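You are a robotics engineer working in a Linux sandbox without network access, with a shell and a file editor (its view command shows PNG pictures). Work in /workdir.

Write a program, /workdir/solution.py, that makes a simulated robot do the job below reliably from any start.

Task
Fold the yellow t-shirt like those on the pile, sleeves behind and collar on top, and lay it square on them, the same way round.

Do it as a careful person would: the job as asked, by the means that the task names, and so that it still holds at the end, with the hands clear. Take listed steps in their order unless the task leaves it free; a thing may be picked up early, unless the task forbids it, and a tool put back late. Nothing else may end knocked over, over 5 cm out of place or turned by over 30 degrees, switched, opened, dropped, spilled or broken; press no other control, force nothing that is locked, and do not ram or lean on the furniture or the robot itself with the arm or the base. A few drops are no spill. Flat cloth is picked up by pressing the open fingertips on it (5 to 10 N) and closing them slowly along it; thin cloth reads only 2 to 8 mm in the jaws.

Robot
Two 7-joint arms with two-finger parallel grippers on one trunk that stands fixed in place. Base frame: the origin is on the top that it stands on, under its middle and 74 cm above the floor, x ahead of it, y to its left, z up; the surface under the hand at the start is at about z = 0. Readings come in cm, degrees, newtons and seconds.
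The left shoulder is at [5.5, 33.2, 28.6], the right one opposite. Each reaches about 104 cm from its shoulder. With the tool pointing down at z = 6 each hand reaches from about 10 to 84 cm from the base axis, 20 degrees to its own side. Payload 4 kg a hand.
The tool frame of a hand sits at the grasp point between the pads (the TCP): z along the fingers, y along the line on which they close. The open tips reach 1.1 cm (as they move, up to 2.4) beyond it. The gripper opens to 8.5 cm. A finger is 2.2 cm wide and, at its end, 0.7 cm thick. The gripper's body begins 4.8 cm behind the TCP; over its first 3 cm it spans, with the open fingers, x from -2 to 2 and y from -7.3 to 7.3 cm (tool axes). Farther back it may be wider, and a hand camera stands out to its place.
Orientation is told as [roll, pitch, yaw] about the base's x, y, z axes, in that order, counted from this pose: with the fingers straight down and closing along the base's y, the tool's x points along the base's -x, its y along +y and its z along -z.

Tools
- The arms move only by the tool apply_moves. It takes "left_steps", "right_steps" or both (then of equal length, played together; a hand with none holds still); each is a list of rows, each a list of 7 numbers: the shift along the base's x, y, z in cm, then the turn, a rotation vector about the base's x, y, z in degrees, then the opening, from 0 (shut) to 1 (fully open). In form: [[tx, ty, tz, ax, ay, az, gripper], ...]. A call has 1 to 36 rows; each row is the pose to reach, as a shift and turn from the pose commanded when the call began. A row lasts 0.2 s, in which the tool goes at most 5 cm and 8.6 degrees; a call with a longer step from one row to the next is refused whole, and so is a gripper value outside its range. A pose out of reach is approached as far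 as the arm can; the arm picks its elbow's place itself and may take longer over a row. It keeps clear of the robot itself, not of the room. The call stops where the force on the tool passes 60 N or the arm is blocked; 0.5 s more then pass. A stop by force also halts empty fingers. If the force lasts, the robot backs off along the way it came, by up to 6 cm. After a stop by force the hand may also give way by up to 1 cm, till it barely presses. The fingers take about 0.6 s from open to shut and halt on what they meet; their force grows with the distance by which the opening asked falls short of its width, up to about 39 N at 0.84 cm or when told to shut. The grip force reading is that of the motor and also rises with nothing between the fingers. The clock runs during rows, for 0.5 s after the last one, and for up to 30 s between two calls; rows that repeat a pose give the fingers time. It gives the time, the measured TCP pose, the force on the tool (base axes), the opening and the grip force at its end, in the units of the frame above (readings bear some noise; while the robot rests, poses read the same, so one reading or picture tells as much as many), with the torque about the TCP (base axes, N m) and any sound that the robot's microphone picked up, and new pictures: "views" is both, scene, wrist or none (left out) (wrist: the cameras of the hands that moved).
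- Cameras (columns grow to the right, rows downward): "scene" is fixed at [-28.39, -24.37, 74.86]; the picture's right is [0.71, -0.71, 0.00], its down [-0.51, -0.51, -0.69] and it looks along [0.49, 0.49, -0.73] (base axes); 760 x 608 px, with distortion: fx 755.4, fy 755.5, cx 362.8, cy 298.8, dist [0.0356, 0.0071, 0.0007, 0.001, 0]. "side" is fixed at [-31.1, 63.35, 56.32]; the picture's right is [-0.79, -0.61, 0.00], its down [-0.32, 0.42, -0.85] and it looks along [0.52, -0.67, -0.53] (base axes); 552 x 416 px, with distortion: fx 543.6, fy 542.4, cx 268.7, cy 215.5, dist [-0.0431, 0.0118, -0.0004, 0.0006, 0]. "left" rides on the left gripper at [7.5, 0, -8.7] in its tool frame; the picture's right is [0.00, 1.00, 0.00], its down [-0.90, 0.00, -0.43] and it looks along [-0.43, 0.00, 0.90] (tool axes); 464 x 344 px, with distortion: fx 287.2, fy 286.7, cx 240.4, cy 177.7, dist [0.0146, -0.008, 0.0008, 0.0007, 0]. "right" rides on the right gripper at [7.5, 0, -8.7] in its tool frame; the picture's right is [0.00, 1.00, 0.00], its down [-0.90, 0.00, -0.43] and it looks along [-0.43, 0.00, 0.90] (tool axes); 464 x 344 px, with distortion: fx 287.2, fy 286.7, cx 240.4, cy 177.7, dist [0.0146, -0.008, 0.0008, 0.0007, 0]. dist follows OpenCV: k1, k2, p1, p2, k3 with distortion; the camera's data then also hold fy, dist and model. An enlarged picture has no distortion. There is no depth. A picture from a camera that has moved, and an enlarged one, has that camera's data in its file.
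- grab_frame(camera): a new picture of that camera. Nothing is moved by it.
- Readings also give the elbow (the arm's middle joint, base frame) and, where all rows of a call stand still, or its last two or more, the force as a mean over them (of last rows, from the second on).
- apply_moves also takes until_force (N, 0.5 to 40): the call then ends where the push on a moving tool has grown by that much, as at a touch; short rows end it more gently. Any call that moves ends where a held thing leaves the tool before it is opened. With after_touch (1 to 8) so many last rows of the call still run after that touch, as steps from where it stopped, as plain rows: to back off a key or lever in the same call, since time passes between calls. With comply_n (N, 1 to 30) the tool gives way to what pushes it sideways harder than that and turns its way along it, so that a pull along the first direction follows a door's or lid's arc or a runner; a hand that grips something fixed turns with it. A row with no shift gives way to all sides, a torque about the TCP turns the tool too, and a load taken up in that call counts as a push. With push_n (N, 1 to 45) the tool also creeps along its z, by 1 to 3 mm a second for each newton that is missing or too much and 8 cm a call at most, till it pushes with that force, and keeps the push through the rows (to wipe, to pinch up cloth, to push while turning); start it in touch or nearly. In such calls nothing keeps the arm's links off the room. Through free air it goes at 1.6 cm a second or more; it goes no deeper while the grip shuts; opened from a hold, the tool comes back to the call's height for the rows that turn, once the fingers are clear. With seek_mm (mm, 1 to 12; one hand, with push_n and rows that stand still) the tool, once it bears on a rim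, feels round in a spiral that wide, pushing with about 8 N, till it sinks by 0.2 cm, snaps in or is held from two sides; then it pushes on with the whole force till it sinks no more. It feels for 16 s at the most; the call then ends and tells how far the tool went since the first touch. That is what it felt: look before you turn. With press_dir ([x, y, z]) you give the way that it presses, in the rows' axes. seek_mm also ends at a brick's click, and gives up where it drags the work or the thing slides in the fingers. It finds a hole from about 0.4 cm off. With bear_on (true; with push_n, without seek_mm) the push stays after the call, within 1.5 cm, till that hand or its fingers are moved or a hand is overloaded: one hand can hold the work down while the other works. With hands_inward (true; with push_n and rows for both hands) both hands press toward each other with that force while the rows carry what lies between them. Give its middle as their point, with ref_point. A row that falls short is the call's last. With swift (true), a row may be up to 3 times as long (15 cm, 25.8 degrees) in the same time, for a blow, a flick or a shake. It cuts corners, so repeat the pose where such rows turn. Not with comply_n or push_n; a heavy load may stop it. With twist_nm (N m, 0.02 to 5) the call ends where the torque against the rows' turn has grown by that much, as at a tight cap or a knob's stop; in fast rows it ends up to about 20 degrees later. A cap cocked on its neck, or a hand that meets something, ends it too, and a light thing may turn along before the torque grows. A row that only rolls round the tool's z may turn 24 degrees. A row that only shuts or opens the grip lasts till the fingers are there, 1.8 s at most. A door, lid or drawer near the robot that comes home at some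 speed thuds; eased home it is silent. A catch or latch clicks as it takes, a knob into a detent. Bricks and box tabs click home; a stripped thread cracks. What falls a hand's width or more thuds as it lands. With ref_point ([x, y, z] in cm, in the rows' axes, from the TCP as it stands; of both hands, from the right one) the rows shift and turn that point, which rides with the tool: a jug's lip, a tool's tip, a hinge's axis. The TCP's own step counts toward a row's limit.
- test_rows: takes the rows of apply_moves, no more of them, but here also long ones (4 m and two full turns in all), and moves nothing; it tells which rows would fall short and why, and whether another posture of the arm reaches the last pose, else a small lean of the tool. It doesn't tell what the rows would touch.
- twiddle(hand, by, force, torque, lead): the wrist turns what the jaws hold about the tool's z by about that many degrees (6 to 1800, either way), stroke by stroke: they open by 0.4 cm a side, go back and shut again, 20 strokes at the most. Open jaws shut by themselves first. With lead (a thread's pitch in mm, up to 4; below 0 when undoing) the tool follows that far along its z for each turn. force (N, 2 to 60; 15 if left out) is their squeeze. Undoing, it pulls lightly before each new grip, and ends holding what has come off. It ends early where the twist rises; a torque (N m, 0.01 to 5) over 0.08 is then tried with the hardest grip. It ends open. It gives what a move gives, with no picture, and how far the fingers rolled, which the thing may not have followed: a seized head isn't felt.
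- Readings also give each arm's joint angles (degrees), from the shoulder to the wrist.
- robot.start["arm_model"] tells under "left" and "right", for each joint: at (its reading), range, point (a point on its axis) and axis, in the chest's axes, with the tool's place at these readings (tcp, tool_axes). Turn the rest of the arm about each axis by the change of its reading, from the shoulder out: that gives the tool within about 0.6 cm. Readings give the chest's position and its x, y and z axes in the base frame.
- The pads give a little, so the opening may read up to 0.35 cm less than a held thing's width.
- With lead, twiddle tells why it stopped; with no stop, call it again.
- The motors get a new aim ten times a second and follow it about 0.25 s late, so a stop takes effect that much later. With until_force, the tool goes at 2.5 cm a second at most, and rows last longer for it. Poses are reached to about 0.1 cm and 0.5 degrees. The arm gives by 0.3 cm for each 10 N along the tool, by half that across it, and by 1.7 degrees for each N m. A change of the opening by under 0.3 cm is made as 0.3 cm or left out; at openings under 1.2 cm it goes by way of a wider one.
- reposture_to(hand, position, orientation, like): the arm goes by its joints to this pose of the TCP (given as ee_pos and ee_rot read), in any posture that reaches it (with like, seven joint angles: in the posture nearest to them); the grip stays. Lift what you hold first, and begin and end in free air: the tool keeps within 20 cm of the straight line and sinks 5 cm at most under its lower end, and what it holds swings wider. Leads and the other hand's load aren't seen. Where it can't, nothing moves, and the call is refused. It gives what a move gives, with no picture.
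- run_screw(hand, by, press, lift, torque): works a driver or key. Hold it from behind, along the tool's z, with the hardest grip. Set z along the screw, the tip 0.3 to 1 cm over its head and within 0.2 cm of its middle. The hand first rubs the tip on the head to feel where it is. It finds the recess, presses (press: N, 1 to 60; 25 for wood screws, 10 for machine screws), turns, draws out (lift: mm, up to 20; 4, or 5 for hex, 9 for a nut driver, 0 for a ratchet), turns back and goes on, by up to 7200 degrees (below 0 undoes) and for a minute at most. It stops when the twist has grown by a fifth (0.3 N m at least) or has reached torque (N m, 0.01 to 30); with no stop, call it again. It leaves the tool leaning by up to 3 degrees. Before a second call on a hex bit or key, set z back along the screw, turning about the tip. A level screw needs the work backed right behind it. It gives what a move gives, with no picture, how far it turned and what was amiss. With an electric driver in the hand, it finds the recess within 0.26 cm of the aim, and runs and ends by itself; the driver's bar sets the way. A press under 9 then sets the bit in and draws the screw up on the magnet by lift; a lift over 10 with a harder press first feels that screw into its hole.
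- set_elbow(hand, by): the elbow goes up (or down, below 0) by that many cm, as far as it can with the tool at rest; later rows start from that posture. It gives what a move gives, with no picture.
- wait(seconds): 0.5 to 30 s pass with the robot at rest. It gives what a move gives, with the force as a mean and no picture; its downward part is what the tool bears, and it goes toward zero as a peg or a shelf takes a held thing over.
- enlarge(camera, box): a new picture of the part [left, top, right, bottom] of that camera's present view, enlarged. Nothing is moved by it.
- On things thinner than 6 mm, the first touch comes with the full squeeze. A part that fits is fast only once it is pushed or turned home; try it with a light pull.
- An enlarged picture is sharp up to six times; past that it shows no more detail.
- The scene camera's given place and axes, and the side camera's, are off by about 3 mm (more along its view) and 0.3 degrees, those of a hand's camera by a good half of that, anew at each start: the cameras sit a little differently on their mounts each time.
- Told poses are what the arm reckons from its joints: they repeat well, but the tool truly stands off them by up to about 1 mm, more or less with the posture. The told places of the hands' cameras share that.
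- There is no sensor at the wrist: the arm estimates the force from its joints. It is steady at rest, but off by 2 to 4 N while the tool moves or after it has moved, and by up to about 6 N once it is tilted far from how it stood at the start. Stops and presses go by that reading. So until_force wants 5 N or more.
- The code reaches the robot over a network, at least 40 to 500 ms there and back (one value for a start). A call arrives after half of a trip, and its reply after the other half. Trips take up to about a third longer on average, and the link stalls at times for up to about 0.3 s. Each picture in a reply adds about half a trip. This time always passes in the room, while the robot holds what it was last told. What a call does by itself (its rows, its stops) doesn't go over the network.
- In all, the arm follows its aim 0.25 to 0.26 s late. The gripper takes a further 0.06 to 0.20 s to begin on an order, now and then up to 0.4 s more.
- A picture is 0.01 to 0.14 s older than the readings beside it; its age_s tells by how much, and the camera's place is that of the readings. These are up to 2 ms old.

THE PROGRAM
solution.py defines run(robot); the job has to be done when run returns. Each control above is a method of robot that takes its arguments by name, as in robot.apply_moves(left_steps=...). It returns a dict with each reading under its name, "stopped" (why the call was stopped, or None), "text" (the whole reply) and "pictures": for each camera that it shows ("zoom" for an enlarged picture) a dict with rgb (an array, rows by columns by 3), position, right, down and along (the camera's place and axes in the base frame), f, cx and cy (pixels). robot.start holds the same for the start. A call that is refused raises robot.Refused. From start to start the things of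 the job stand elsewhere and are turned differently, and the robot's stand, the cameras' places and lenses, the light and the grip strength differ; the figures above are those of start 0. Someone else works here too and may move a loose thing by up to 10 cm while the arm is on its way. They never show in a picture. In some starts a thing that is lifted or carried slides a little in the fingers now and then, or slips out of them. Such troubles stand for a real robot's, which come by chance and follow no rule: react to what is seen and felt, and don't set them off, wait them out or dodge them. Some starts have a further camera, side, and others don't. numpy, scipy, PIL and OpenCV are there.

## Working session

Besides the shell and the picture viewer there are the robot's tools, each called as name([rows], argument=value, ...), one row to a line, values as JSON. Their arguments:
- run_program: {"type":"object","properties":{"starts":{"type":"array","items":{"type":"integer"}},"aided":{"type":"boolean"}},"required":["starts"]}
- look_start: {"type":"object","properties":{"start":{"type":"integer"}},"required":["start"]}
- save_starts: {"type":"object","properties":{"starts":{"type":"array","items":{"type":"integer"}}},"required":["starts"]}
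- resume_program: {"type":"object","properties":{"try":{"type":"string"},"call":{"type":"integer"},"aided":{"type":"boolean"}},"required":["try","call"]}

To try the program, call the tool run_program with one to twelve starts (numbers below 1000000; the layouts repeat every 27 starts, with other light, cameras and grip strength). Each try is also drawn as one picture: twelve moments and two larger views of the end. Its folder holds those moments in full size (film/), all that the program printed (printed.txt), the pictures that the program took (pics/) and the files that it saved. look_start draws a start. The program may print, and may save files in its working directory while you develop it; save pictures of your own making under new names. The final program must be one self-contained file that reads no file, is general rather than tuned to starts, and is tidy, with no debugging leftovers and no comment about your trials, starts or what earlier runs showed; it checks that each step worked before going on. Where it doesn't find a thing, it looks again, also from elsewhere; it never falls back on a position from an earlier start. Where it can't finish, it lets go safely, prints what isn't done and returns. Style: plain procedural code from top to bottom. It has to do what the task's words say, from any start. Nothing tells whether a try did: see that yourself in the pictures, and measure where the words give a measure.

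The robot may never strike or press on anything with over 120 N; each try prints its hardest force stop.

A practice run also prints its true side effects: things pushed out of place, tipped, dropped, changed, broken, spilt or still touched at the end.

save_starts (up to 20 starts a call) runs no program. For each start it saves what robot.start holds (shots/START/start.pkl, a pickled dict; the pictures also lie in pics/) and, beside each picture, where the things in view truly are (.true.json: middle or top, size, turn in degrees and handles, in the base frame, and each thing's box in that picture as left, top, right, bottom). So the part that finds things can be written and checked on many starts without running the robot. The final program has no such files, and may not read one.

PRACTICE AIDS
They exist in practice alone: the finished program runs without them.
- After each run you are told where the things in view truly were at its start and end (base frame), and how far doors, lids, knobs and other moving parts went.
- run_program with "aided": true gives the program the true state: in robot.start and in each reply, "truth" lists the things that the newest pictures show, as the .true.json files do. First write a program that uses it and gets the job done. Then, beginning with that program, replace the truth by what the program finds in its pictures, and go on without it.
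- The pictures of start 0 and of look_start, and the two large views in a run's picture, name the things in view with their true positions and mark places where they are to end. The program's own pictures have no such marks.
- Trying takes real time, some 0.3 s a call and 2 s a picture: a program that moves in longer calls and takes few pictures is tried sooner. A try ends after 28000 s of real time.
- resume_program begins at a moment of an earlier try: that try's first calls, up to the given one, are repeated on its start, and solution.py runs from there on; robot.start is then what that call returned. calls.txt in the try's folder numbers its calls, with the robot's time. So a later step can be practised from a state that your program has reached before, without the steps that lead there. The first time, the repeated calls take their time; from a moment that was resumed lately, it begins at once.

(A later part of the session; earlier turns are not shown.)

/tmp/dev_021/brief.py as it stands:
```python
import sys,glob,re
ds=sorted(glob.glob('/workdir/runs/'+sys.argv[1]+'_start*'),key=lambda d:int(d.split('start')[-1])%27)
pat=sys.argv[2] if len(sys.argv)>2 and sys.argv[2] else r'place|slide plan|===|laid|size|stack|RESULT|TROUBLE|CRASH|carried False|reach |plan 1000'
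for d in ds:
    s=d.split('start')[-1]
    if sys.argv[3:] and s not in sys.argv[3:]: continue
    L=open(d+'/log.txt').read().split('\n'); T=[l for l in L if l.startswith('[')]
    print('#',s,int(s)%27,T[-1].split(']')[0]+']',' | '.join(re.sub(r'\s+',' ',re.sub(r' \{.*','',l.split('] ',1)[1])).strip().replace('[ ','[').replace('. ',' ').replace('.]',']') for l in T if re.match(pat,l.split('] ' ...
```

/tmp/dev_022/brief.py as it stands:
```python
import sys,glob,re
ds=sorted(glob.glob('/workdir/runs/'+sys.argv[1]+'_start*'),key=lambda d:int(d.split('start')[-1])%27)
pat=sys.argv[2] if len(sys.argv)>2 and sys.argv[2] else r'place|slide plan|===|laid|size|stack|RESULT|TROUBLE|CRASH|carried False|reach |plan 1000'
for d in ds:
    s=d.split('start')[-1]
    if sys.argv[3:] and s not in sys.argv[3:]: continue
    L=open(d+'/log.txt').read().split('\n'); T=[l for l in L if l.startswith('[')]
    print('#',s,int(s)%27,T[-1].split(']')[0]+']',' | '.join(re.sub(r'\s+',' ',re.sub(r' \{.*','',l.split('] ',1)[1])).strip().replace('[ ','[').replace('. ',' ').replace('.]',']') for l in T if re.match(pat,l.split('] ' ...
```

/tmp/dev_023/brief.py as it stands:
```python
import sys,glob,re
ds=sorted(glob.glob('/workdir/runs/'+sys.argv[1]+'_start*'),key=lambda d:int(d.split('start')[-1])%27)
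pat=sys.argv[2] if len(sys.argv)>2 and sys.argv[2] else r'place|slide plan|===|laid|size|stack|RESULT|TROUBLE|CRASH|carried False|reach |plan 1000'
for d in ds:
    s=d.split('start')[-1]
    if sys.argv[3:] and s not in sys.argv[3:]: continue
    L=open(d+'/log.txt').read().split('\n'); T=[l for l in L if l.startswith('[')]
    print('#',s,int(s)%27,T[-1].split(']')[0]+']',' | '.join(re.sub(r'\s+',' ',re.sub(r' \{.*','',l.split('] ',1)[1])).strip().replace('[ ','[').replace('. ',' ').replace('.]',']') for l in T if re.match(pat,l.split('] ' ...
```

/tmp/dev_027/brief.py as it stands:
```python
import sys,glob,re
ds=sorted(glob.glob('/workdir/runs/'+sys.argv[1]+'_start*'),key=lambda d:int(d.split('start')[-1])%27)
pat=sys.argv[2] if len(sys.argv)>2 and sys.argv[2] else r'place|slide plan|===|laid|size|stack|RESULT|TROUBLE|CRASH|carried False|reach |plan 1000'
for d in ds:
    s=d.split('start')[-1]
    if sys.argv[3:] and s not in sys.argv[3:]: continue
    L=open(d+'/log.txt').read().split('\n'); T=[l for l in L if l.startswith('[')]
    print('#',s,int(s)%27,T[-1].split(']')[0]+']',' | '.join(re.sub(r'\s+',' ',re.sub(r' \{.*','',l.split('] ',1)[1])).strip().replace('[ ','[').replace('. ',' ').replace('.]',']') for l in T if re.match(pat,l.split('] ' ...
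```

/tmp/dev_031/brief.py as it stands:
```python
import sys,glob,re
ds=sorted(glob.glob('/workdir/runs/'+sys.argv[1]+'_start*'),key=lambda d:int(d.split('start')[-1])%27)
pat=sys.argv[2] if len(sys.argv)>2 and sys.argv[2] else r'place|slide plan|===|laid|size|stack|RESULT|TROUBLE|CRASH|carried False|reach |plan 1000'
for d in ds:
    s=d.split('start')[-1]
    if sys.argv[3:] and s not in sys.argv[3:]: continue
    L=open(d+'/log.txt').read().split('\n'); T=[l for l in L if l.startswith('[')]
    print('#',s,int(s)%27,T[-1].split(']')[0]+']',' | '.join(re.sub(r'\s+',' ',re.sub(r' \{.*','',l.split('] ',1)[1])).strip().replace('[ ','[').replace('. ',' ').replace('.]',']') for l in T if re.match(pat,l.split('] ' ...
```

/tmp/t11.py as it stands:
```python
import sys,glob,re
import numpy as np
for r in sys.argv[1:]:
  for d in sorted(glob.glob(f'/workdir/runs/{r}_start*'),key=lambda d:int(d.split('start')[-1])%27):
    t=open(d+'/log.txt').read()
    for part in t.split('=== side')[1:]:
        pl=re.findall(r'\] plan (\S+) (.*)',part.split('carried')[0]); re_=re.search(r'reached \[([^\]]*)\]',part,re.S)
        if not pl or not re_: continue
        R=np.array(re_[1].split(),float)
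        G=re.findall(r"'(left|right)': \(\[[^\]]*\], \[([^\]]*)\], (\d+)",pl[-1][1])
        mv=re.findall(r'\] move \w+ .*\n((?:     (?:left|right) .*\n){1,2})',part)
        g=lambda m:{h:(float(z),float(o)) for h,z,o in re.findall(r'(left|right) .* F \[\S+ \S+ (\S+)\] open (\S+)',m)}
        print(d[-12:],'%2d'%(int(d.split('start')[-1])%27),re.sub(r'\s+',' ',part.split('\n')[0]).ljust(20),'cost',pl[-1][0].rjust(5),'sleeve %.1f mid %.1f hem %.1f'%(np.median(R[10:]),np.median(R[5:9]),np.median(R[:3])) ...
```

run_program(starts=[702,703,707,710,712,714,717,718,721,724,725,727], aided=true)

```text
start 702: the program ran to its end; ended at 654 s after 250 calls; force stops 0; side effects: none; picture: runs/031_start702/film.png
truly, at the start (base frame, cm): yellow t-shirt middle [-14.4, 10.9, 2.3], its own corners (two of the hem, then the upper outer ends) [[-19.4, 3.3, 0.2], [-10.3, 4.0, 1.5], [-4.3, 8.4, 1.1], [-23.9, 15.8, 0.1]], the middle of its top edge [-4.3, 16.0, 1.4], 24% lying open; folded white t-shirt middle [24.2, -2.7, 3.0], turned -53.0 degrees; folded teal t-shirt middle [24.3, -2.1, 1.0], turned -55.0 degrees
truly, at the end (base frame, cm): yellow t-shirt middle [24.1, -3.4, 5.7], its own corners (two of the hem, then the upper outer ends) [[28.0, 5.0, 5.8], [31.0, -4.5, 4.2], [25.0, -2.0, 6.0], [29.9, -1.7, 6.1]], the middle of its top edge [31.4, 3.6, 4.4], 28% lying open; folded white t-shirt middle [24.2, -2.7, 3.0], turned -53.0 degrees; folded teal t-shirt middle [24.3, -2.1, 1.0], turned -55.0 degrees

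start 703: the program ran to its end; ended at 709 s after 261 calls; force stops 0; side effects: none; picture: runs/031_start703/film.png
truly, at the start (base frame, cm): yellow t-shirt middle [-18.1, 10.8, 2.3], its own corners (two of the hem, then the upper outer ends) [[-22.9, 3.1, 0.2], [-13.8, 4.0, 1.5], [-7.9, 8.7, 1.1], [-27.8, 15.4, 0.1]], the middle of its top edge [-8.2, 16.2, 1.4], 24% lying open; folded white t-shirt middle [22.4, -3.3, 3.0], turned -63.0 degrees; folded teal t-shirt middle [22.4, -2.9, 1.0], turned -66.0 degrees
truly, at the end (base frame, cm): yellow t-shirt middle [21.1, -4.6, 5.5], its own corners (two of the hem, then the upper outer ends) [[24.3, 0.4, 4.6], [28.5, -6.0, 4.9], [23.8, -1.7, 4.5], [26.3, -6.0, 6.6]], the middle of its top edge [31.2, 0.7, 4.2], 28% lying open; folded white t-shirt middle [22.4, -3.3, 3.0], turned -63.0 degrees; folded teal t-shirt middle [22.4, -2.9, 1.0], turned -66.0 degrees

start 707: the program ran to its end; ended at 490 s after 164 calls; force stops 0; side effects: none; picture: runs/031_start707/film.png
truly, at the start (base frame, cm): yellow t-shirt middle [13.5, 16.2, 2.3], its own corners (two of the hem, then the upper outer ends) [[4.6, 14.3, 0.2], [11.5, 8.3, 1.5], [18.9, 7.3, 1.1], [10.0, 26.3, 0.1]], the middle of its top edge [24.2, 12.8, 1.4], 24% lying open; folded white t-shirt middle [29.8, -20.3, 3.0], turned -63.0 degrees; folded teal t-shirt middle [29.9, -19.5, 1.0], turned -66.0 degrees
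truly, at the end (base frame, cm): yellow t-shirt middle [29.2, -20.8, 5.4], its own corners (two of the hem, then the upper outer ends) [[34.5, -10.7, 4.3], [37.9, -19.2, 4.7], [29.4, -15.7, 6.0], [33.9, -24.8, 5.1]], the middle of its top edge [37.8, -15.9, 4.2], 27% lying open; folded white t-shirt middle [29.8, -20.3, 3.0], turned -63.0 degrees; folded teal t-shirt middle [29.9, -19.5, 1.0], turned -66.0 degrees
truly, parts that move: door turns from 0 (shut) to 100 (open) degrees: 0 at the start, 0 to 0 on the way, 0 at the end

start 710: the program ran to its end; ended at 684 s after 255 calls; force stops 0; side effects: none; picture: runs/031_start710/film.png
truly, at the start (base frame, cm): yellow t-shirt middle [-10.2, 11.3, 2.3], its own corners (two of the hem, then the upper outer ends) [[-16.1, 4.4, 0.2], [-7.0, 4.0, 1.5], [-0.5, 7.7, 1.1], [-19.2, 17.3, 0.1]], the middle of its top edge [0.3, 15.2, 1.4], 24% lying open; folded white t-shirt middle [28.2, -8.2, 3.0], turned -41.0 degrees; folded teal t-shirt middle [28.1, -7.3, 1.0], turned -43.0 degrees
truly, at the end (base frame, cm): yellow t-shirt middle [27.4, -9.2, 5.8], its own corners (two of the hem, then the upper outer ends) [[29.0, -0.3, 4.9], [33.1, -5.3, 4.2], [27.5, -5.5, 5.5], [31.1, -5.8, 7.4]], the middle of its top edge [34.3, -1.3, 4.2], 27% lying open; folded white t-shirt middle [28.2, -8.2, 3.0], turned -41.0 degrees; folded teal t-shirt middle [28.1, -7.3, 1.0], turned -43.0 degrees

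start 712: the program ran to its end; ended at 598 s after 191 calls; force stops 0; side effects: none; picture: runs/031_start712/film.png
truly, at the start (base frame, cm): yellow t-shirt middle [12.3, 15.6, 2.3], its own corners (two of the hem, then the upper outer ends) [[3.3, 14.3, 0.2], [9.9, 7.9, 1.5], [17.3, 6.4, 1.1], [9.5, 26.0, 0.1]], the middle of its top edge [22.8, 11.5, 1.4], 24% lying open; folded white t-shirt middle [28.9, -18.3, 3.0], turned -102.0 degrees; folded teal t-shirt middle [29.4, -17.9, 1.0], turned -104.0 degrees
truly, at the end (base frame, cm): yellow t-shirt middle [27.5, -18.8, 5.5], its own corners (two of the hem, then the upper outer ends) [[34.3, -17.0, 4.5], [32.3, -23.1, 4.6], [31.8, -17.5, 6.2], [34.5, -20.4, 4.2]], the middle of its top edge [37.8, -22.5, 4.2], 31% lying open; folded white t-shirt middle [28.9, -18.3, 3.0], turned -102.0 degrees; folded teal t-shirt middle [29.4, -17.9, 1.0], turned -104.0 degrees

start 714: the program ran to its end; ended at 539 s after 194 calls; force stops 0; side effects: none; picture: runs/031_start714/film.png
truly, at the start (base frame, cm): yellow t-shirt middle [12.7, -13.3, 2.3], its own corners (two of the hem, then the upper outer ends) [[7.2, -20.6, 0.2], [16.3, -20.5, 1.5], [22.6, -16.4, 1.1], [3.4, -7.9, 0.1]], the middle of its top edge [23.0, -8.9, 1.4], 24% lying open; folded white t-shirt middle [36.6, -18.2, 3.0], turned -77.0 degrees; folded teal t-shirt middle [36.4, -17.8, 1.0], turned -80.0 degrees
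truly, at the end (base frame, cm): yellow t-shirt middle [-23.3, 25.4, -0.8], its own corners (two of the hem, then the upper outer ends) [[-30.1, 6.2, -6.8], [-41.6, 27.6, -8.6], [-30.7, 47.9, 0.9], [-4.1, 12.7, 0.5]], the middle of its top edge [-10.1, 35.7, 0.2], 75% lying open; folded white t-shirt middle [36.6, -18.2, 3.0], turned -77.0 degrees; folded teal t-shirt middle [36.4, -17.8, 1.0], turned -80.0 degrees
Not done: the shirt isn't spread

start 717: the program ran to its end; ended at 572 s after 225 calls; force stops 0; side effects: none; picture: runs/031_start717/film.png
truly, at the start (base frame, cm): yellow t-shirt middle [4.6, -13.9, 2.3], its own corners (two of the hem, then the upper outer ends) [[0.4, -22.0, 0.2], [9.4, -20.4, 1.5], [14.9, -15.3, 1.1], [-5.4, -10.0, 0.1]], the middle of its top edge [14.1, -7.9, 1.4], 24% lying open; folded white t-shirt middle [43.3, -24.2, 3.0], turned -24.0 degrees; folded teal t-shirt middle [42.8, -23.3, 1.0], turned -27.0 degrees
truly, at the end (base frame, cm): yellow t-shirt middle [43.1, -25.0, 5.7], its own corners (two of the hem, then the upper outer ends) [[42.8, -18.4, 4.4], [47.7, -22.5, 4.6], [44.3, -24.3, 6.2], [47.6, -20.1, 6.2]], the middle of its top edge [47.5, -14.7, 3.7], 29% lying open; folded white t-shirt middle [43.3, -24.2, 3.0], turned -24.0 degrees; folded teal t-shirt middle [42.8, -23.3, 1.0], turned -27.0 degrees

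start 718: the program ran to its end; ended at 805 s after 318 calls; force stops 0; side effects: none; picture: runs/031_start718/film.png
truly, at the start (base frame, cm): yellow t-shirt middle [-17.2, 12.2, 2.3], its own corners (two of the hem, then the upper outer ends) [[-22.3, 4.6, 0.2], [-13.1, 5.2, 1.5], [-7.1, 9.7, 1.1], [-26.7, 17.1, 0.1]], the middle of its top edge [-7.1, 17.2, 1.4], 24% lying open; folded white t-shirt middle [25.9, -2.5, 3.0], turned -36.0 degrees; folded teal t-shirt middle [25.5, -1.6, 1.0], turned -39.0 degrees
truly, at the end (base frame, cm): yellow t-shirt middle [26.9, -2.8, 5.5], its own corners (two of the hem, then the upper outer ends) [[31.1, 6.5, 5.2], [36.4, 0.0, 4.2], [30.2, 1.3, 5.4], [29.3, 0.8, 6.1]], the middle of its top edge [29.5, 4.7, 5.6], 29% lying open; folded white t-shirt middle [25.8, -2.6, 3.0], turned -36.0 degrees; folded teal t-shirt middle [25.5, -1.6, 1.0], turned -39.0 degrees
truly, parts that move: door turns from 0 (shut) to 100 (open) degrees: 0 at the start, 0 to 0 on the way, 0 at the end
Not done: the folded shirt isn't square on the pile

start 721: the program ran to its end; ended at 475 s after 161 calls; force stops 0; side effects: none; picture: runs/031_start721/film.png
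truly, at the start (base frame, cm): yellow t-shirt middle [9.0, 13.5, 2.3], its own corners (two of the hem, then the upper outer ends) [[0.1, 11.4, 0.2], [7.2, 5.6, 1.5], [14.6, 4.7, 1.1], [5.4, 23.6, 0.1]], the middle of its top edge [19.7, 10.2, 1.4], 24% lying open; folded white t-shirt middle [27.6, -20.1, 3.0], turned -100.0 degrees; folded teal t-shirt middle [28.1, -19.7, 1.0], turned -102.0 degrees
truly, at the end (base frame, cm): yellow t-shirt middle [25.2, -18.4, 6.0], its own corners (two of the hem, then the upper outer ends) [[35.1, -16.0, 4.3], [31.4, -23.0, 5.2], [16.9, -28.5, 3.1], [29.6, -21.2, 7.8]], the middle of its top edge [34.5, -19.0, 4.5], 27% lying open; folded white t-shirt middle [27.6, -20.1, 3.0], turned -100.0 degrees; folded teal t-shirt middle [28.1, -19.7, 1.0], turned -102.0 degrees
truly, parts that move: door turns from 0 (shut) to 100 (open) degrees: 0 at the start, 0 to 0 on the way, 0 at the end
Not done: the folded shirt isn't square on the pile

start 724: the program ran to its end; ended at 664 s after 226 calls; force stops 0; side effects: none; picture: runs/031_start724/film.png
truly, at the start (base frame, cm): yellow t-shirt middle [13.5, -12.7, 2.3], its own corners (two of the hem, then the upper outer ends) [[22.0, -9.5, 0.2], [14.2, -4.6, 1.5], [6.7, -4.8, 1.1], [18.4, -22.2, 0.1]], the middle of its top edge [2.4, -10.9, 1.4], 24% lying open
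truly, at the end (base frame, cm): yellow t-shirt middle [-17.3, -29.0, 0.8], its own corners (two of the hem, then the upper outer ends) [[-38.3, -36.2, 0.2], [-29.5, -11.5, 0.2], [-3.4, -18.4, 0.1], [-15.2, -50.3, 0.1]], the middle of its top edge [-8.3, -28.9, 0.2], 72% lying open
Not done: the hands can't reach

start 725: the program ran to its end; ended at 704 s after 267 calls; force stops 0; side effects: none; picture: runs/031_start725/film.png
truly, at the start (base frame, cm): yellow t-shirt middle [-10.7, -12.5, 2.3], its own corners (two of the hem, then the upper outer ends) [[-1.7, -11.5, 0.2], [-8.0, -4.9, 1.5], [-15.3, -3.2, 1.1], [-8.2, -23.0, 0.1]], the middle of its top edge [-21.0, -8.1, 1.4], 24% lying open
truly, at the end (base frame, cm): yellow t-shirt middle [-20.7, 14.0, 5.5], its own corners (two of the hem, then the upper outer ends) [[-27.0, 7.0, 4.7], [-30.0, 16.7, 5.9], [-23.5, 17.0, 5.9], [-23.9, 16.1, 5.0]], the middle of its top edge [-29.7, 10.2, 4.2], 27% lying open; folded white t-shirt middle [-21.5, 13.7, 3.0], turned 111.0 degrees; folded teal t-shirt middle [-21.8, 12.6, 1.0], turned 108.0 degrees

start 727: the program ran to its end; ended at 477 s after 163 calls; force stops 0; side effects: none; picture: runs/031_start727/film.png
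truly, at the start (base frame, cm): yellow t-shirt middle [14.9, 12.3, 2.3], its own corners (two of the hem, then the upper outer ends) [[5.9, 11.0, 0.2], [12.5, 4.6, 1.5], [19.8, 3.1, 1.1], [12.1, 22.7, 0.1]], the middle of its top edge [25.4, 8.2, 1.4], 24% lying open; folded white t-shirt middle [30.9, -21.8, 3.0], turned -51.0 degrees; folded teal t-shirt middle [30.8, -21.6, 1.0], turned -54.0 degrees
truly, at the end (base frame, cm): yellow t-shirt middle [30.3, -22.6, 5.4], its own corners (two of the hem, then the upper outer ends) [[33.6, -14.4, 4.7], [40.5, -20.0, 4.7], [30.4, -16.3, 6.1], [35.6, -23.4, 5.6]], the middle of its top edge [37.8, -16.4, 4.2], 27% lying open; folded white t-shirt middle [30.9, -21.8, 3.0], turned -51.0 degrees; folded teal t-shirt middle [30.8, -21.6, 1.0], turned -54.0 degrees; door middle [63.6, -95.0, 25.9], turned to 0.0 degrees (shut 0.0, open 100.0)
truly, parts that move: door turns from 0 (shut) to 100 (open) degrees: 0 at the start, 0 to 0 on the way, 0 at the end
```

```bash
cd /workdir && python dev/brief.py 031 'RESULT|TROUBLE|CRASH|=== (half|lay|spread|pull)|place|reach |slide plan|NO WAY|flat size' | cut -c1-170; python /tmp/t11.py 031 | cut -c1-150
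```

```text
# 702 0 [2559s t=653.8] NO WAY | NO WAY | NO WAY | NO WAY | place [-27 25] 53 6.0 [9, 8, 9, 10, 6] | reach 1000.0 | slide plan 9.3 3.8 [-15 10 0] [-25 20 135] 2.7 | reach
# 703 1 [2613s t=709.2] NO WAY | NO WAY | NO WAY | NO WAY | NO WAY | NO WAY | NO WAY | NO WAY | NO WAY | place [-25 21] 53 6.0 [9, 8, 8, 4, 13] | reach 30.7 | slide plan 
# 707 5 [2180s t=489.9] NO WAY | NO WAY | NO WAY | place [29 11] 180 6.0 [5, 3, 8, 2, 12] | reach 1000.0 | slide plan 6.5 2.2 [13 16 0] [25 8 -45] 2.9 | reach 4.3 | === l
# 710 8 [2278s t=683.7] NO WAY | NO WAY | NO WAY | NO WAY | NO WAY | NO WAY | NO WAY | NO WAY | NO WAY | NO WAY | NO WAY | place [-25 21] 53 6.0 [9, 8, 8, 4, 13] | reach 
# 712 10 [2335s t=597.9] NO WAY | NO WAY | NO WAY | place [27 11] 172 6.0 [12, 3, 7, 3, 11] | reach 1000.0 | slide plan 7.0 2.4 [12 15 0] [26 13 -15] 2.4 | reach 6.1 | ==
# 714 12 [2517s t=538.6] NO WAY | NO WAY | NO WAY | NO WAY | place [-17 33] 38 6.0 [53, 13, 25, 27, 33] | reach 1000.0 | slide plan 14.5 6.8 [13 -14 0] [-23 28 120] 1.3 |
# 717 15 [2312s t=571.8] NO WAY | NO WAY | NO WAY | NO WAY | NO WAY | NO WAY | NO WAY | NO WAY | NO WAY | place [25 -3] 60 6.0 [12, 11, 11, 14, 7] | reach 64.2 | slide pl
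# 718 16 [3114s t=804.6] NO WAY | NO WAY | place [-27 25] 53 6.0 [9, 8, 9, 10, 6] | reach 36.1 | slide plan 9.2 3.4 [-18 12 0] [-28 24 165] 5.8 | reach 7.1 | === lay 0.78
# 721 19 [2161s t=474.6] NO WAY | NO WAY | NO WAY | place [29 7] 180 6.0 [7, 3, 8, 3, 8] | reach 23.3 | slide plan 5.9 2.5 [8 14 0] [26 8 -45] 1.6 | reach 3.9 | === lay 0
# 724 22 [2639s t=664.0] NO WAY | NO WAY | NO WAY | NO WAY | NO WAY | place [-13 -27] -22 6.0 [61, 32, 41, 14, 64] | reach 1000.0 | slide plan 29.4 4.6 [14 -12 0] [-14 -1
# 725 23 [2683s t=703.7] NO WAY | NO WAY | place [-23 -23] -60 6.0 [12, 23, 12, 19, 5] | reach 33.9 | slide plan 23.0 3.0 [-10 -12 0] [-18 -20 -60] 1.0 | reach 21.6 | ===
# 727 25 [2010s t=476.8] NO WAY | NO WAY | NO WAY | place [29 9] 172 6.0 [5, 3, 8, 2, 9] | reach 21.1 | slide plan 5.8 2.2 [14 13 0] [26 7 -30] 2.1 | reach 2.9 | === lay 
031_start702  0  -1 [8.9 6.6] 2      cost   6.3 sleeve 7.6 mid 7.2 hem 6.4 l sk0 tilt11 o0.32 r sk0 tilt11 o0.23
031_start702  0  1 [9.6 6.6] 2       cost  18.0 sleeve 9.5 mid 9.2 hem 8.3 l sk0 tilt11 o0.16 r sk30 tilt20 o0.16
031_start702  0  1 [9.6 6.6] 1       cost   1.6 sleeve 9.8 mid 9.2 hem 7.5 l sk0 tilt0 o0.23
031_start703  1  -1 [8.9 6.6] 2      cost  16.5 sleeve 7.8 mid 7.5 hem 7.3 l sk165 tilt11 o0.15 r sk0 tilt0 o0.2
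031_start703  1  1 [9.5 6.3] 2       cost   3.0 sleeve 7.1 mid 6.7 hem 5.9 l sk0 tilt11 o0.36 r sk0 tilt0 o0.24
031_start707  5  1 [8.9 6.6] 2       cost   8.0 sleeve 7.8 mid 7.6 hem 7.5 l sk0 tilt0 o0.24 r sk0 tilt0 o0.24
031_start707  5  -1 [9.5 6.2] 2      cost  13.6 sleeve 7.1 mid 7.0 hem 6.1 l sk15 tilt30 o0.2 r sk0 tilt0 o0.43
031_start710  8  -1 [8.9 6.6] 2      cost  11.7 sleeve 7.1 mid 7.5 hem 6.6 l sk165 tilt11 o0.27 r sk0 tilt11 o0.23
031_start710  8  1 [9.7 6.6] 2       cost   2.8 sleeve 8.0 mid 8.1 hem 7.8 l sk0 tilt11 o0.23 r sk0 tilt0 o0.27
031_start712 10  1 [8.9 6.6] 2       cost  15.9 sleeve 8.6 mid 8.1 hem 7.9 l sk0 tilt0 o0.21 r sk0 tilt0 o0.21
031_start712 10  -1 [9.1 6. ] 2      cost  13.6 sleeve 9.5 mid 7.7 hem 6.8 l sk0 tilt30 o0.15 r sk0 tilt0 o0.25
031_start717 15  -1 [8.9 6.6] 2      cost   8.1 sleeve 7.8 mid 6.9 hem 5.6 l sk0 tilt0 o0.32 r sk0 tilt11 o0.29
031_start717 15  1 [9.5 6.6] 2       cost  25.1 sleeve 9.0 mid 9.0 hem 8.6 r sk0 tilt0 o0.29 l sk0 tilt0 o0.26
031_start718 16  -1 [8.9 6.6] 2      cost   4.8 sleeve 7.9 mid 7.6 hem 6.2 l sk0 tilt20 o0.25 r sk0 tilt11 o0.25
031_start718 16  1 [9.5 6.6] 2       cost  19.2 sleeve 9.6 mid 7.4 hem 5.8 l sk0 tilt11 o0.2 r sk30 tilt20 o0.28
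031_start721 19  1 [8.9 6.6] 2       cost   9.6 sleeve 12.6 mid 7.7 hem 6.9 l sk0 tilt0 o0.28 r sk0 tilt0 o0.24
031_start721 19  1 [8.9 6.6] 1       cost   8.3 sleeve 6.5 mid 6.4 hem 6.7 l sk0 tilt0 o0.36
031_start721 19  -1 [9.9 6.6] 2      cost   9.0 sleeve 8.7 mid 7.6 hem 6.1 r sk0 tilt11 o0.28 l sk15 tilt11 o0.28
031_start725 23  1 [8.9 6.6] 2       cost  10.9 sleeve 8.1 mid 7.7 hem 7.3 r sk0 tilt20 o0.47 l sk0 tilt20 o0.25
031_start725 23  -1 [9.4 6.2] 2      cost   5.1 sleeve 7.8 mid 7.5 hem 7.1 r sk0 tilt11 o0.25 l sk0 tilt0 o0.25
031_start727 25  1 [8.9 6.6] 2       cost   2.2 sleeve 7.5 mid 7.3 hem 6.9 l sk0 tilt0 o0.37 r sk0 tilt0 o0.24
031_start727 25  -1 [9.6 6.4] 2      cost   6.0 sleeve 8.4 mid 7.2 hem 5.8 r sk0 tilt11 o0.2 l sk0 tilt11 o0.24
```

```bash
cd /workdir && cat dev/states.py; python dev/states.py 031 '-1:' 36 330 4
```

```text
import sys,glob,re,pickle; sys.path.insert(0,'/workdir/dev')
from see import *
# each kept look of a run as a top view, collar way up:  run slice size px per_row [starts]
sel=eval('np.s_['+sys.argv[2]+']'); S=float(sys.argv[3]); px=int(sys.argv[4]); per=int(sys.argv[5]); rows=[]
ds=sorted(glob.glob('/workdir/runs/'+sys.argv[1]+'_start*'),key=lambda d:int(d.split('start')[-1])%27)
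if sys.argv[6:]: ds=[d for d in ds if d.split('start')[-1] in sys.argv[6:]]
for d in ds:
    fs=sorted(glob.glob(d+'/state*.pkl')); o=[]
    for f in (fs[sel] if isinstance(sel,slice) else [fs[i] for i in np.atleast_1d(sel) if -len(fs)<=i<len(fs)]):
        tag,sh,rm,Y,more=pickle.load(open(f,'rb')); room.update(rm); a=sh['way']; b=across(a); c=(sh['area'].min(0)+sh['area'].max(0))/2; p=rm['pile']
        if off_pile(c)<0: c=p['middle']
        g=np.linspace(S/2,-S/2,px); pl=c+g[:,None,None]*a+g[None,:,None]*b
        uv=project(sh['pictures'][0],at_height(pl,(off_pile(c)<0)*p['top']+sh['height']))[0].astype(np.float32); v=cv2.remap(sh['pictures'][0]['rgb'],uv,None,cv2.INTER_LINEAR).astype(float)
        v=np.clip(v*(215/max(1,np.percentile(v.max(2),95))),0,255).astype(np.uint8)
        to=lambda q:(np.stack([(q-c)@b,(q-c)@a],-1)*-px/S+px/2).astype(np.int32)
        cv2.polylines(v,[to(spot((p['middle'],p['way']),np.array([1,1,-1,-1])*p['size'][0]/2,np.array([1,-1,-1,1])*p['size'][1]/2))],True,(255,0,255),1)
        cv2.putText(v,d.split('start')[-1]+' '+f[-6:-4],(3,14),0,0.5,(255,0,0),1); o.append(v)
    if o: rows.append(o)
n=max(map(len,rows)); z=np.zeros((px,px,3),np.uint8); rows=[np.hstack(r+[z]*(n-len(r))) for r in rows]
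while len(rows)%per: rows.append(0*rows[0])
cv2.imwrite('/workdir/dev/v.png',np.vstack([np.hstack(rows[k:k+per]) for k in range(0,len(rows),per)])[...,::-1])
```

View /workdir/dev/v.png

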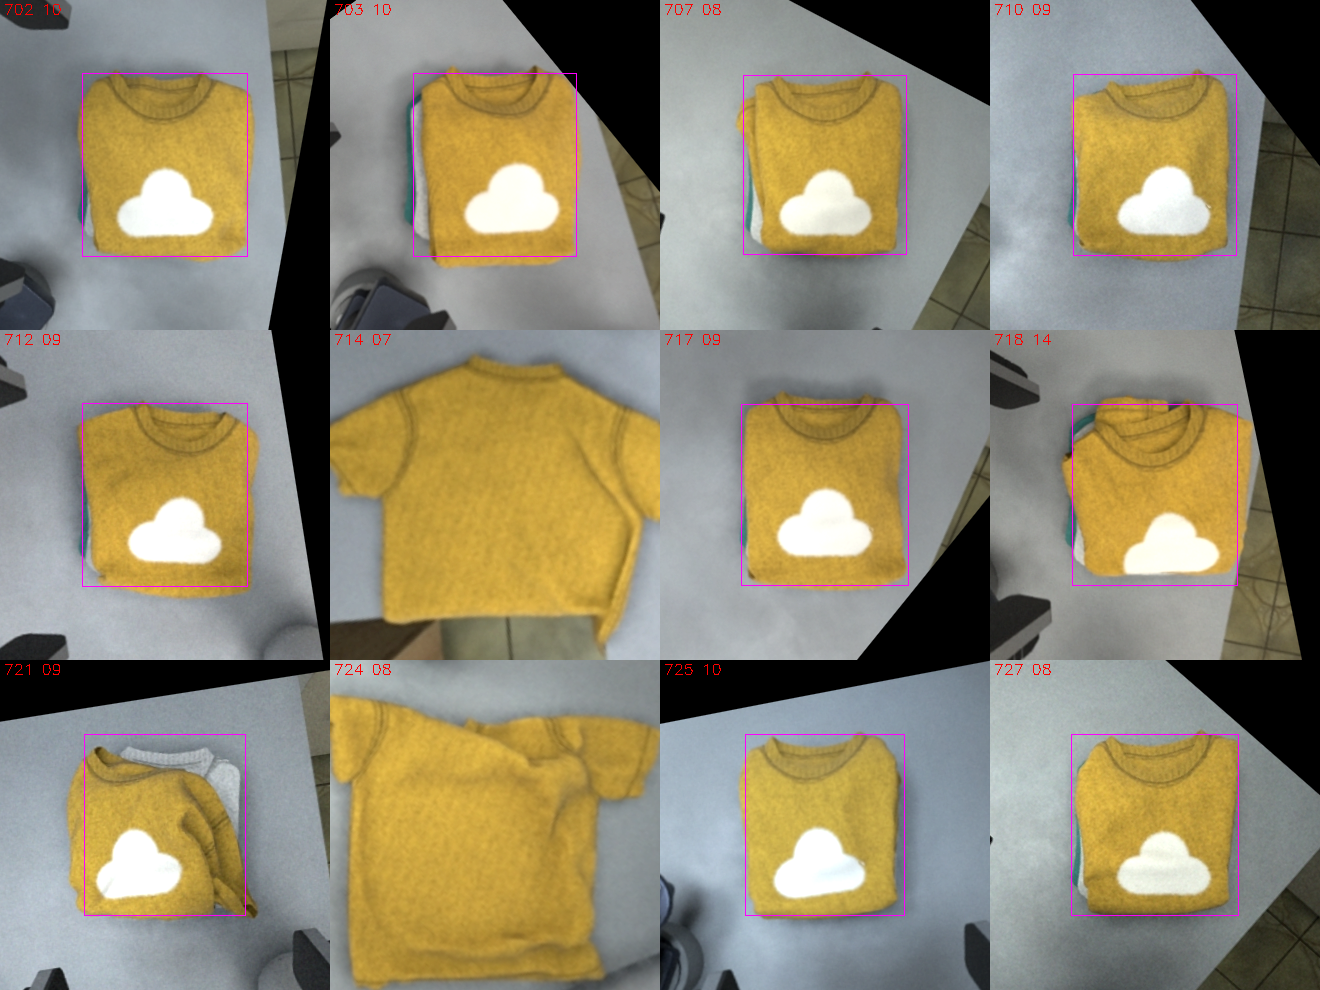

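```bash
cd /workdir && for s in 702 703 707 710 712 714 717 718 721 724 725 727; do echo "# $s"; grep -E 'RESULT|TROUBLE|CRASH|=== (half|lay|spread|pull)|flat size' runs/031_start$s/log.txt | sed 's/\[[0-9]*s t=[0-9.]*\]//' | tr '\n' '|' | tr -s ' ' | cut -c1-700; echo; done
```

```text
# 702
 === lay 0.78 | === spread [6.8 0.3] -6 | flat size [37.1 42.3] [-0.1 0.8] False | === half [37.6 17.1] [13. 14.4 15.2 15.8 16. 16.4 16.8 16.8 17. 17.4 17.2] | RESULT [-0.6 0. -0. 0.3] -1 [19.7 18.9] out 0.5 |

# 703
 === lay 0.76 | === spread [ 5.2 -1.4] 1 | flat size [37.4 43.5] [-0.6 0.7] False | === half [38.3 15.4] [12.7 13.2 13.7 14. 14.2 14.5 14.7 14.9 15.2 15.6 15.4] | RESULT [-0. 0.8 -1.2 0. ] 2 [21.2 17. ] out 0.4 |

# 707
 === lay 0.67 | === spread [ 6.7 -1.2] 2 | flat size [37.2 43.2] [0.1 0.9] False | === half [37.9 15.1] [13.2 13.6 13.8 13.8 14. 14.2 14.2 14.4 14.4 14.6 14.6] | RESULT [-0.6 -0.1 0. -0.8] 1 [19.3 17.6] out 1.1 |

# 710
 === lay 0.58 | === spread [ 6.1 -2.6] 2 | flat size [37.4 42.7] [-0.4 2.3] False | === half [38.1 16.6] [14.4 14.8 15. 14.8 14.9 15.6 15.9 15.9 16.4 16.9 16.3] | RESULT [-0.5 0.3 -0.2 -1.1] 2 [19.9 16.7] out 0.4 |

# 712
 === lay 0.76 | === spread [5.9 1.8] -2 | === pull 4.6 | flat size [38.3 42.7] [-1.4 0.4] False | === half [38. 18.9] [14.2 14.5 14.6 15.2 15.5 15.8 16.4 16.8 17.7 18.4 19.1] | RESULT [-0.7 0.9 -0.2 0.6] -1 [20.6 19.2] out 0.9 |

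# 714
 === lay 0.74 | === spread [ 5.3 -1.8] 2 | === spread [-0.1 -2.2] 3 | === spread [-1.3 -2. ] 2 | === spread [-1.1 -1.9] 2 | TROUBLE the shirt isn't spread |

# 717
 === lay 0.74 | === spread [ 6.1 -0.4] 0 | flat size [36.6 43.5] [-0.1 1.4] False | === half [37.6 17. ] [14.4 14.5 14.8 15.4 15.8 16.2 16.5 16.6 16.8 17.2 17.2] | RESULT [ 0.6 0.1 -0.6 -0.8] 0 [21.1 17.1] out 0.3 |

# 718
 === lay 0.78 | === spread [6.4 2.6] 1 | === pull 6.5 | === pull -6 | flat size [36.1 42.5] [-0. 2.5] False | === half [36.3 18.9] [11.9 12.1 12.8 13.8 14.8 15.4 16.7 17.4 18. 18.8 19.2] | RESULT [-1.4 3. -0. 0.9] -4 [20.5 19.7] out 1.8 | RESULT [ 1.1 -3.4 1.9 -0.8] -2 [17.9 19.6] out 0.6 | RESULT [ 0.4 -1.6 0.5 1.1] -4 [14.5 20.2] out 2.1 | TROUBLE the folded shirt isn't square on the pile |

# 721
 === lay 0.69 | === spread [ 6.3 -0.2] 0 | flat size [37. 38.8] [0.1 1.7] False | === half [36.9 18.9] [12.3 12.7 13.3 14.1 14.5 14.7 15.4 18.6 18.4 19.3 18.5] | RESULT [-2.3 0.1 1.5 0.4] 0 [18.2 20.2] out 1.3 | TROUBLE the folded shirt isn't square on the pile |

# 724
 === lay 0.65 | === spread [ 6. -2.1] 0 | flat size [32.1 39.7] [4.4 4.7] True | === lay 0.65 | === spread [ 6.2 -3.2] 0 | === spread [ 0.9 -3.6] 1 | === spread [-0.9 -3.6] 1 | TROUBLE the hands can't reach |

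# 725
 === lay 0.7 | === spread [ 4.9 -1.6] 2 | === pull 2.9 | flat size [37.9 39.4] [-0.7 0.3] False | === half [37.8 15.9] [13.8 14.4 14.6 14.5 14.9 15.2 15.5 15.6 15.7 15.9 16.2] | RESULT [-1. 0. 0.2 -0.9] 2 [19.2 17.2] out 0.4 |

# 727
 === lay 0.68 | === spread [ 5.2 -1.1] 1 | flat size [37.7 43.3] [-0.3 0.6] False | === half [37.3 16.2] [12.2 12.7 13.4 13.6 14.2 14.7 15.2 15.3 15.6 16.2 16.3] | RESULT [-0.5 -0.3 -0.9 -0.4] 1 [19.3 17.5] out 0.4 |
```

```bash
cd /workdir && python dev/states.py 031 '2:10' 56 240 1 714 718 721 724 && python - <<'E'
import cv2,numpy as np
v=cv2.imread('/workdir/dev/v.png'); print(v.shape)
E
```

```text
(960, 1920, 3)
```

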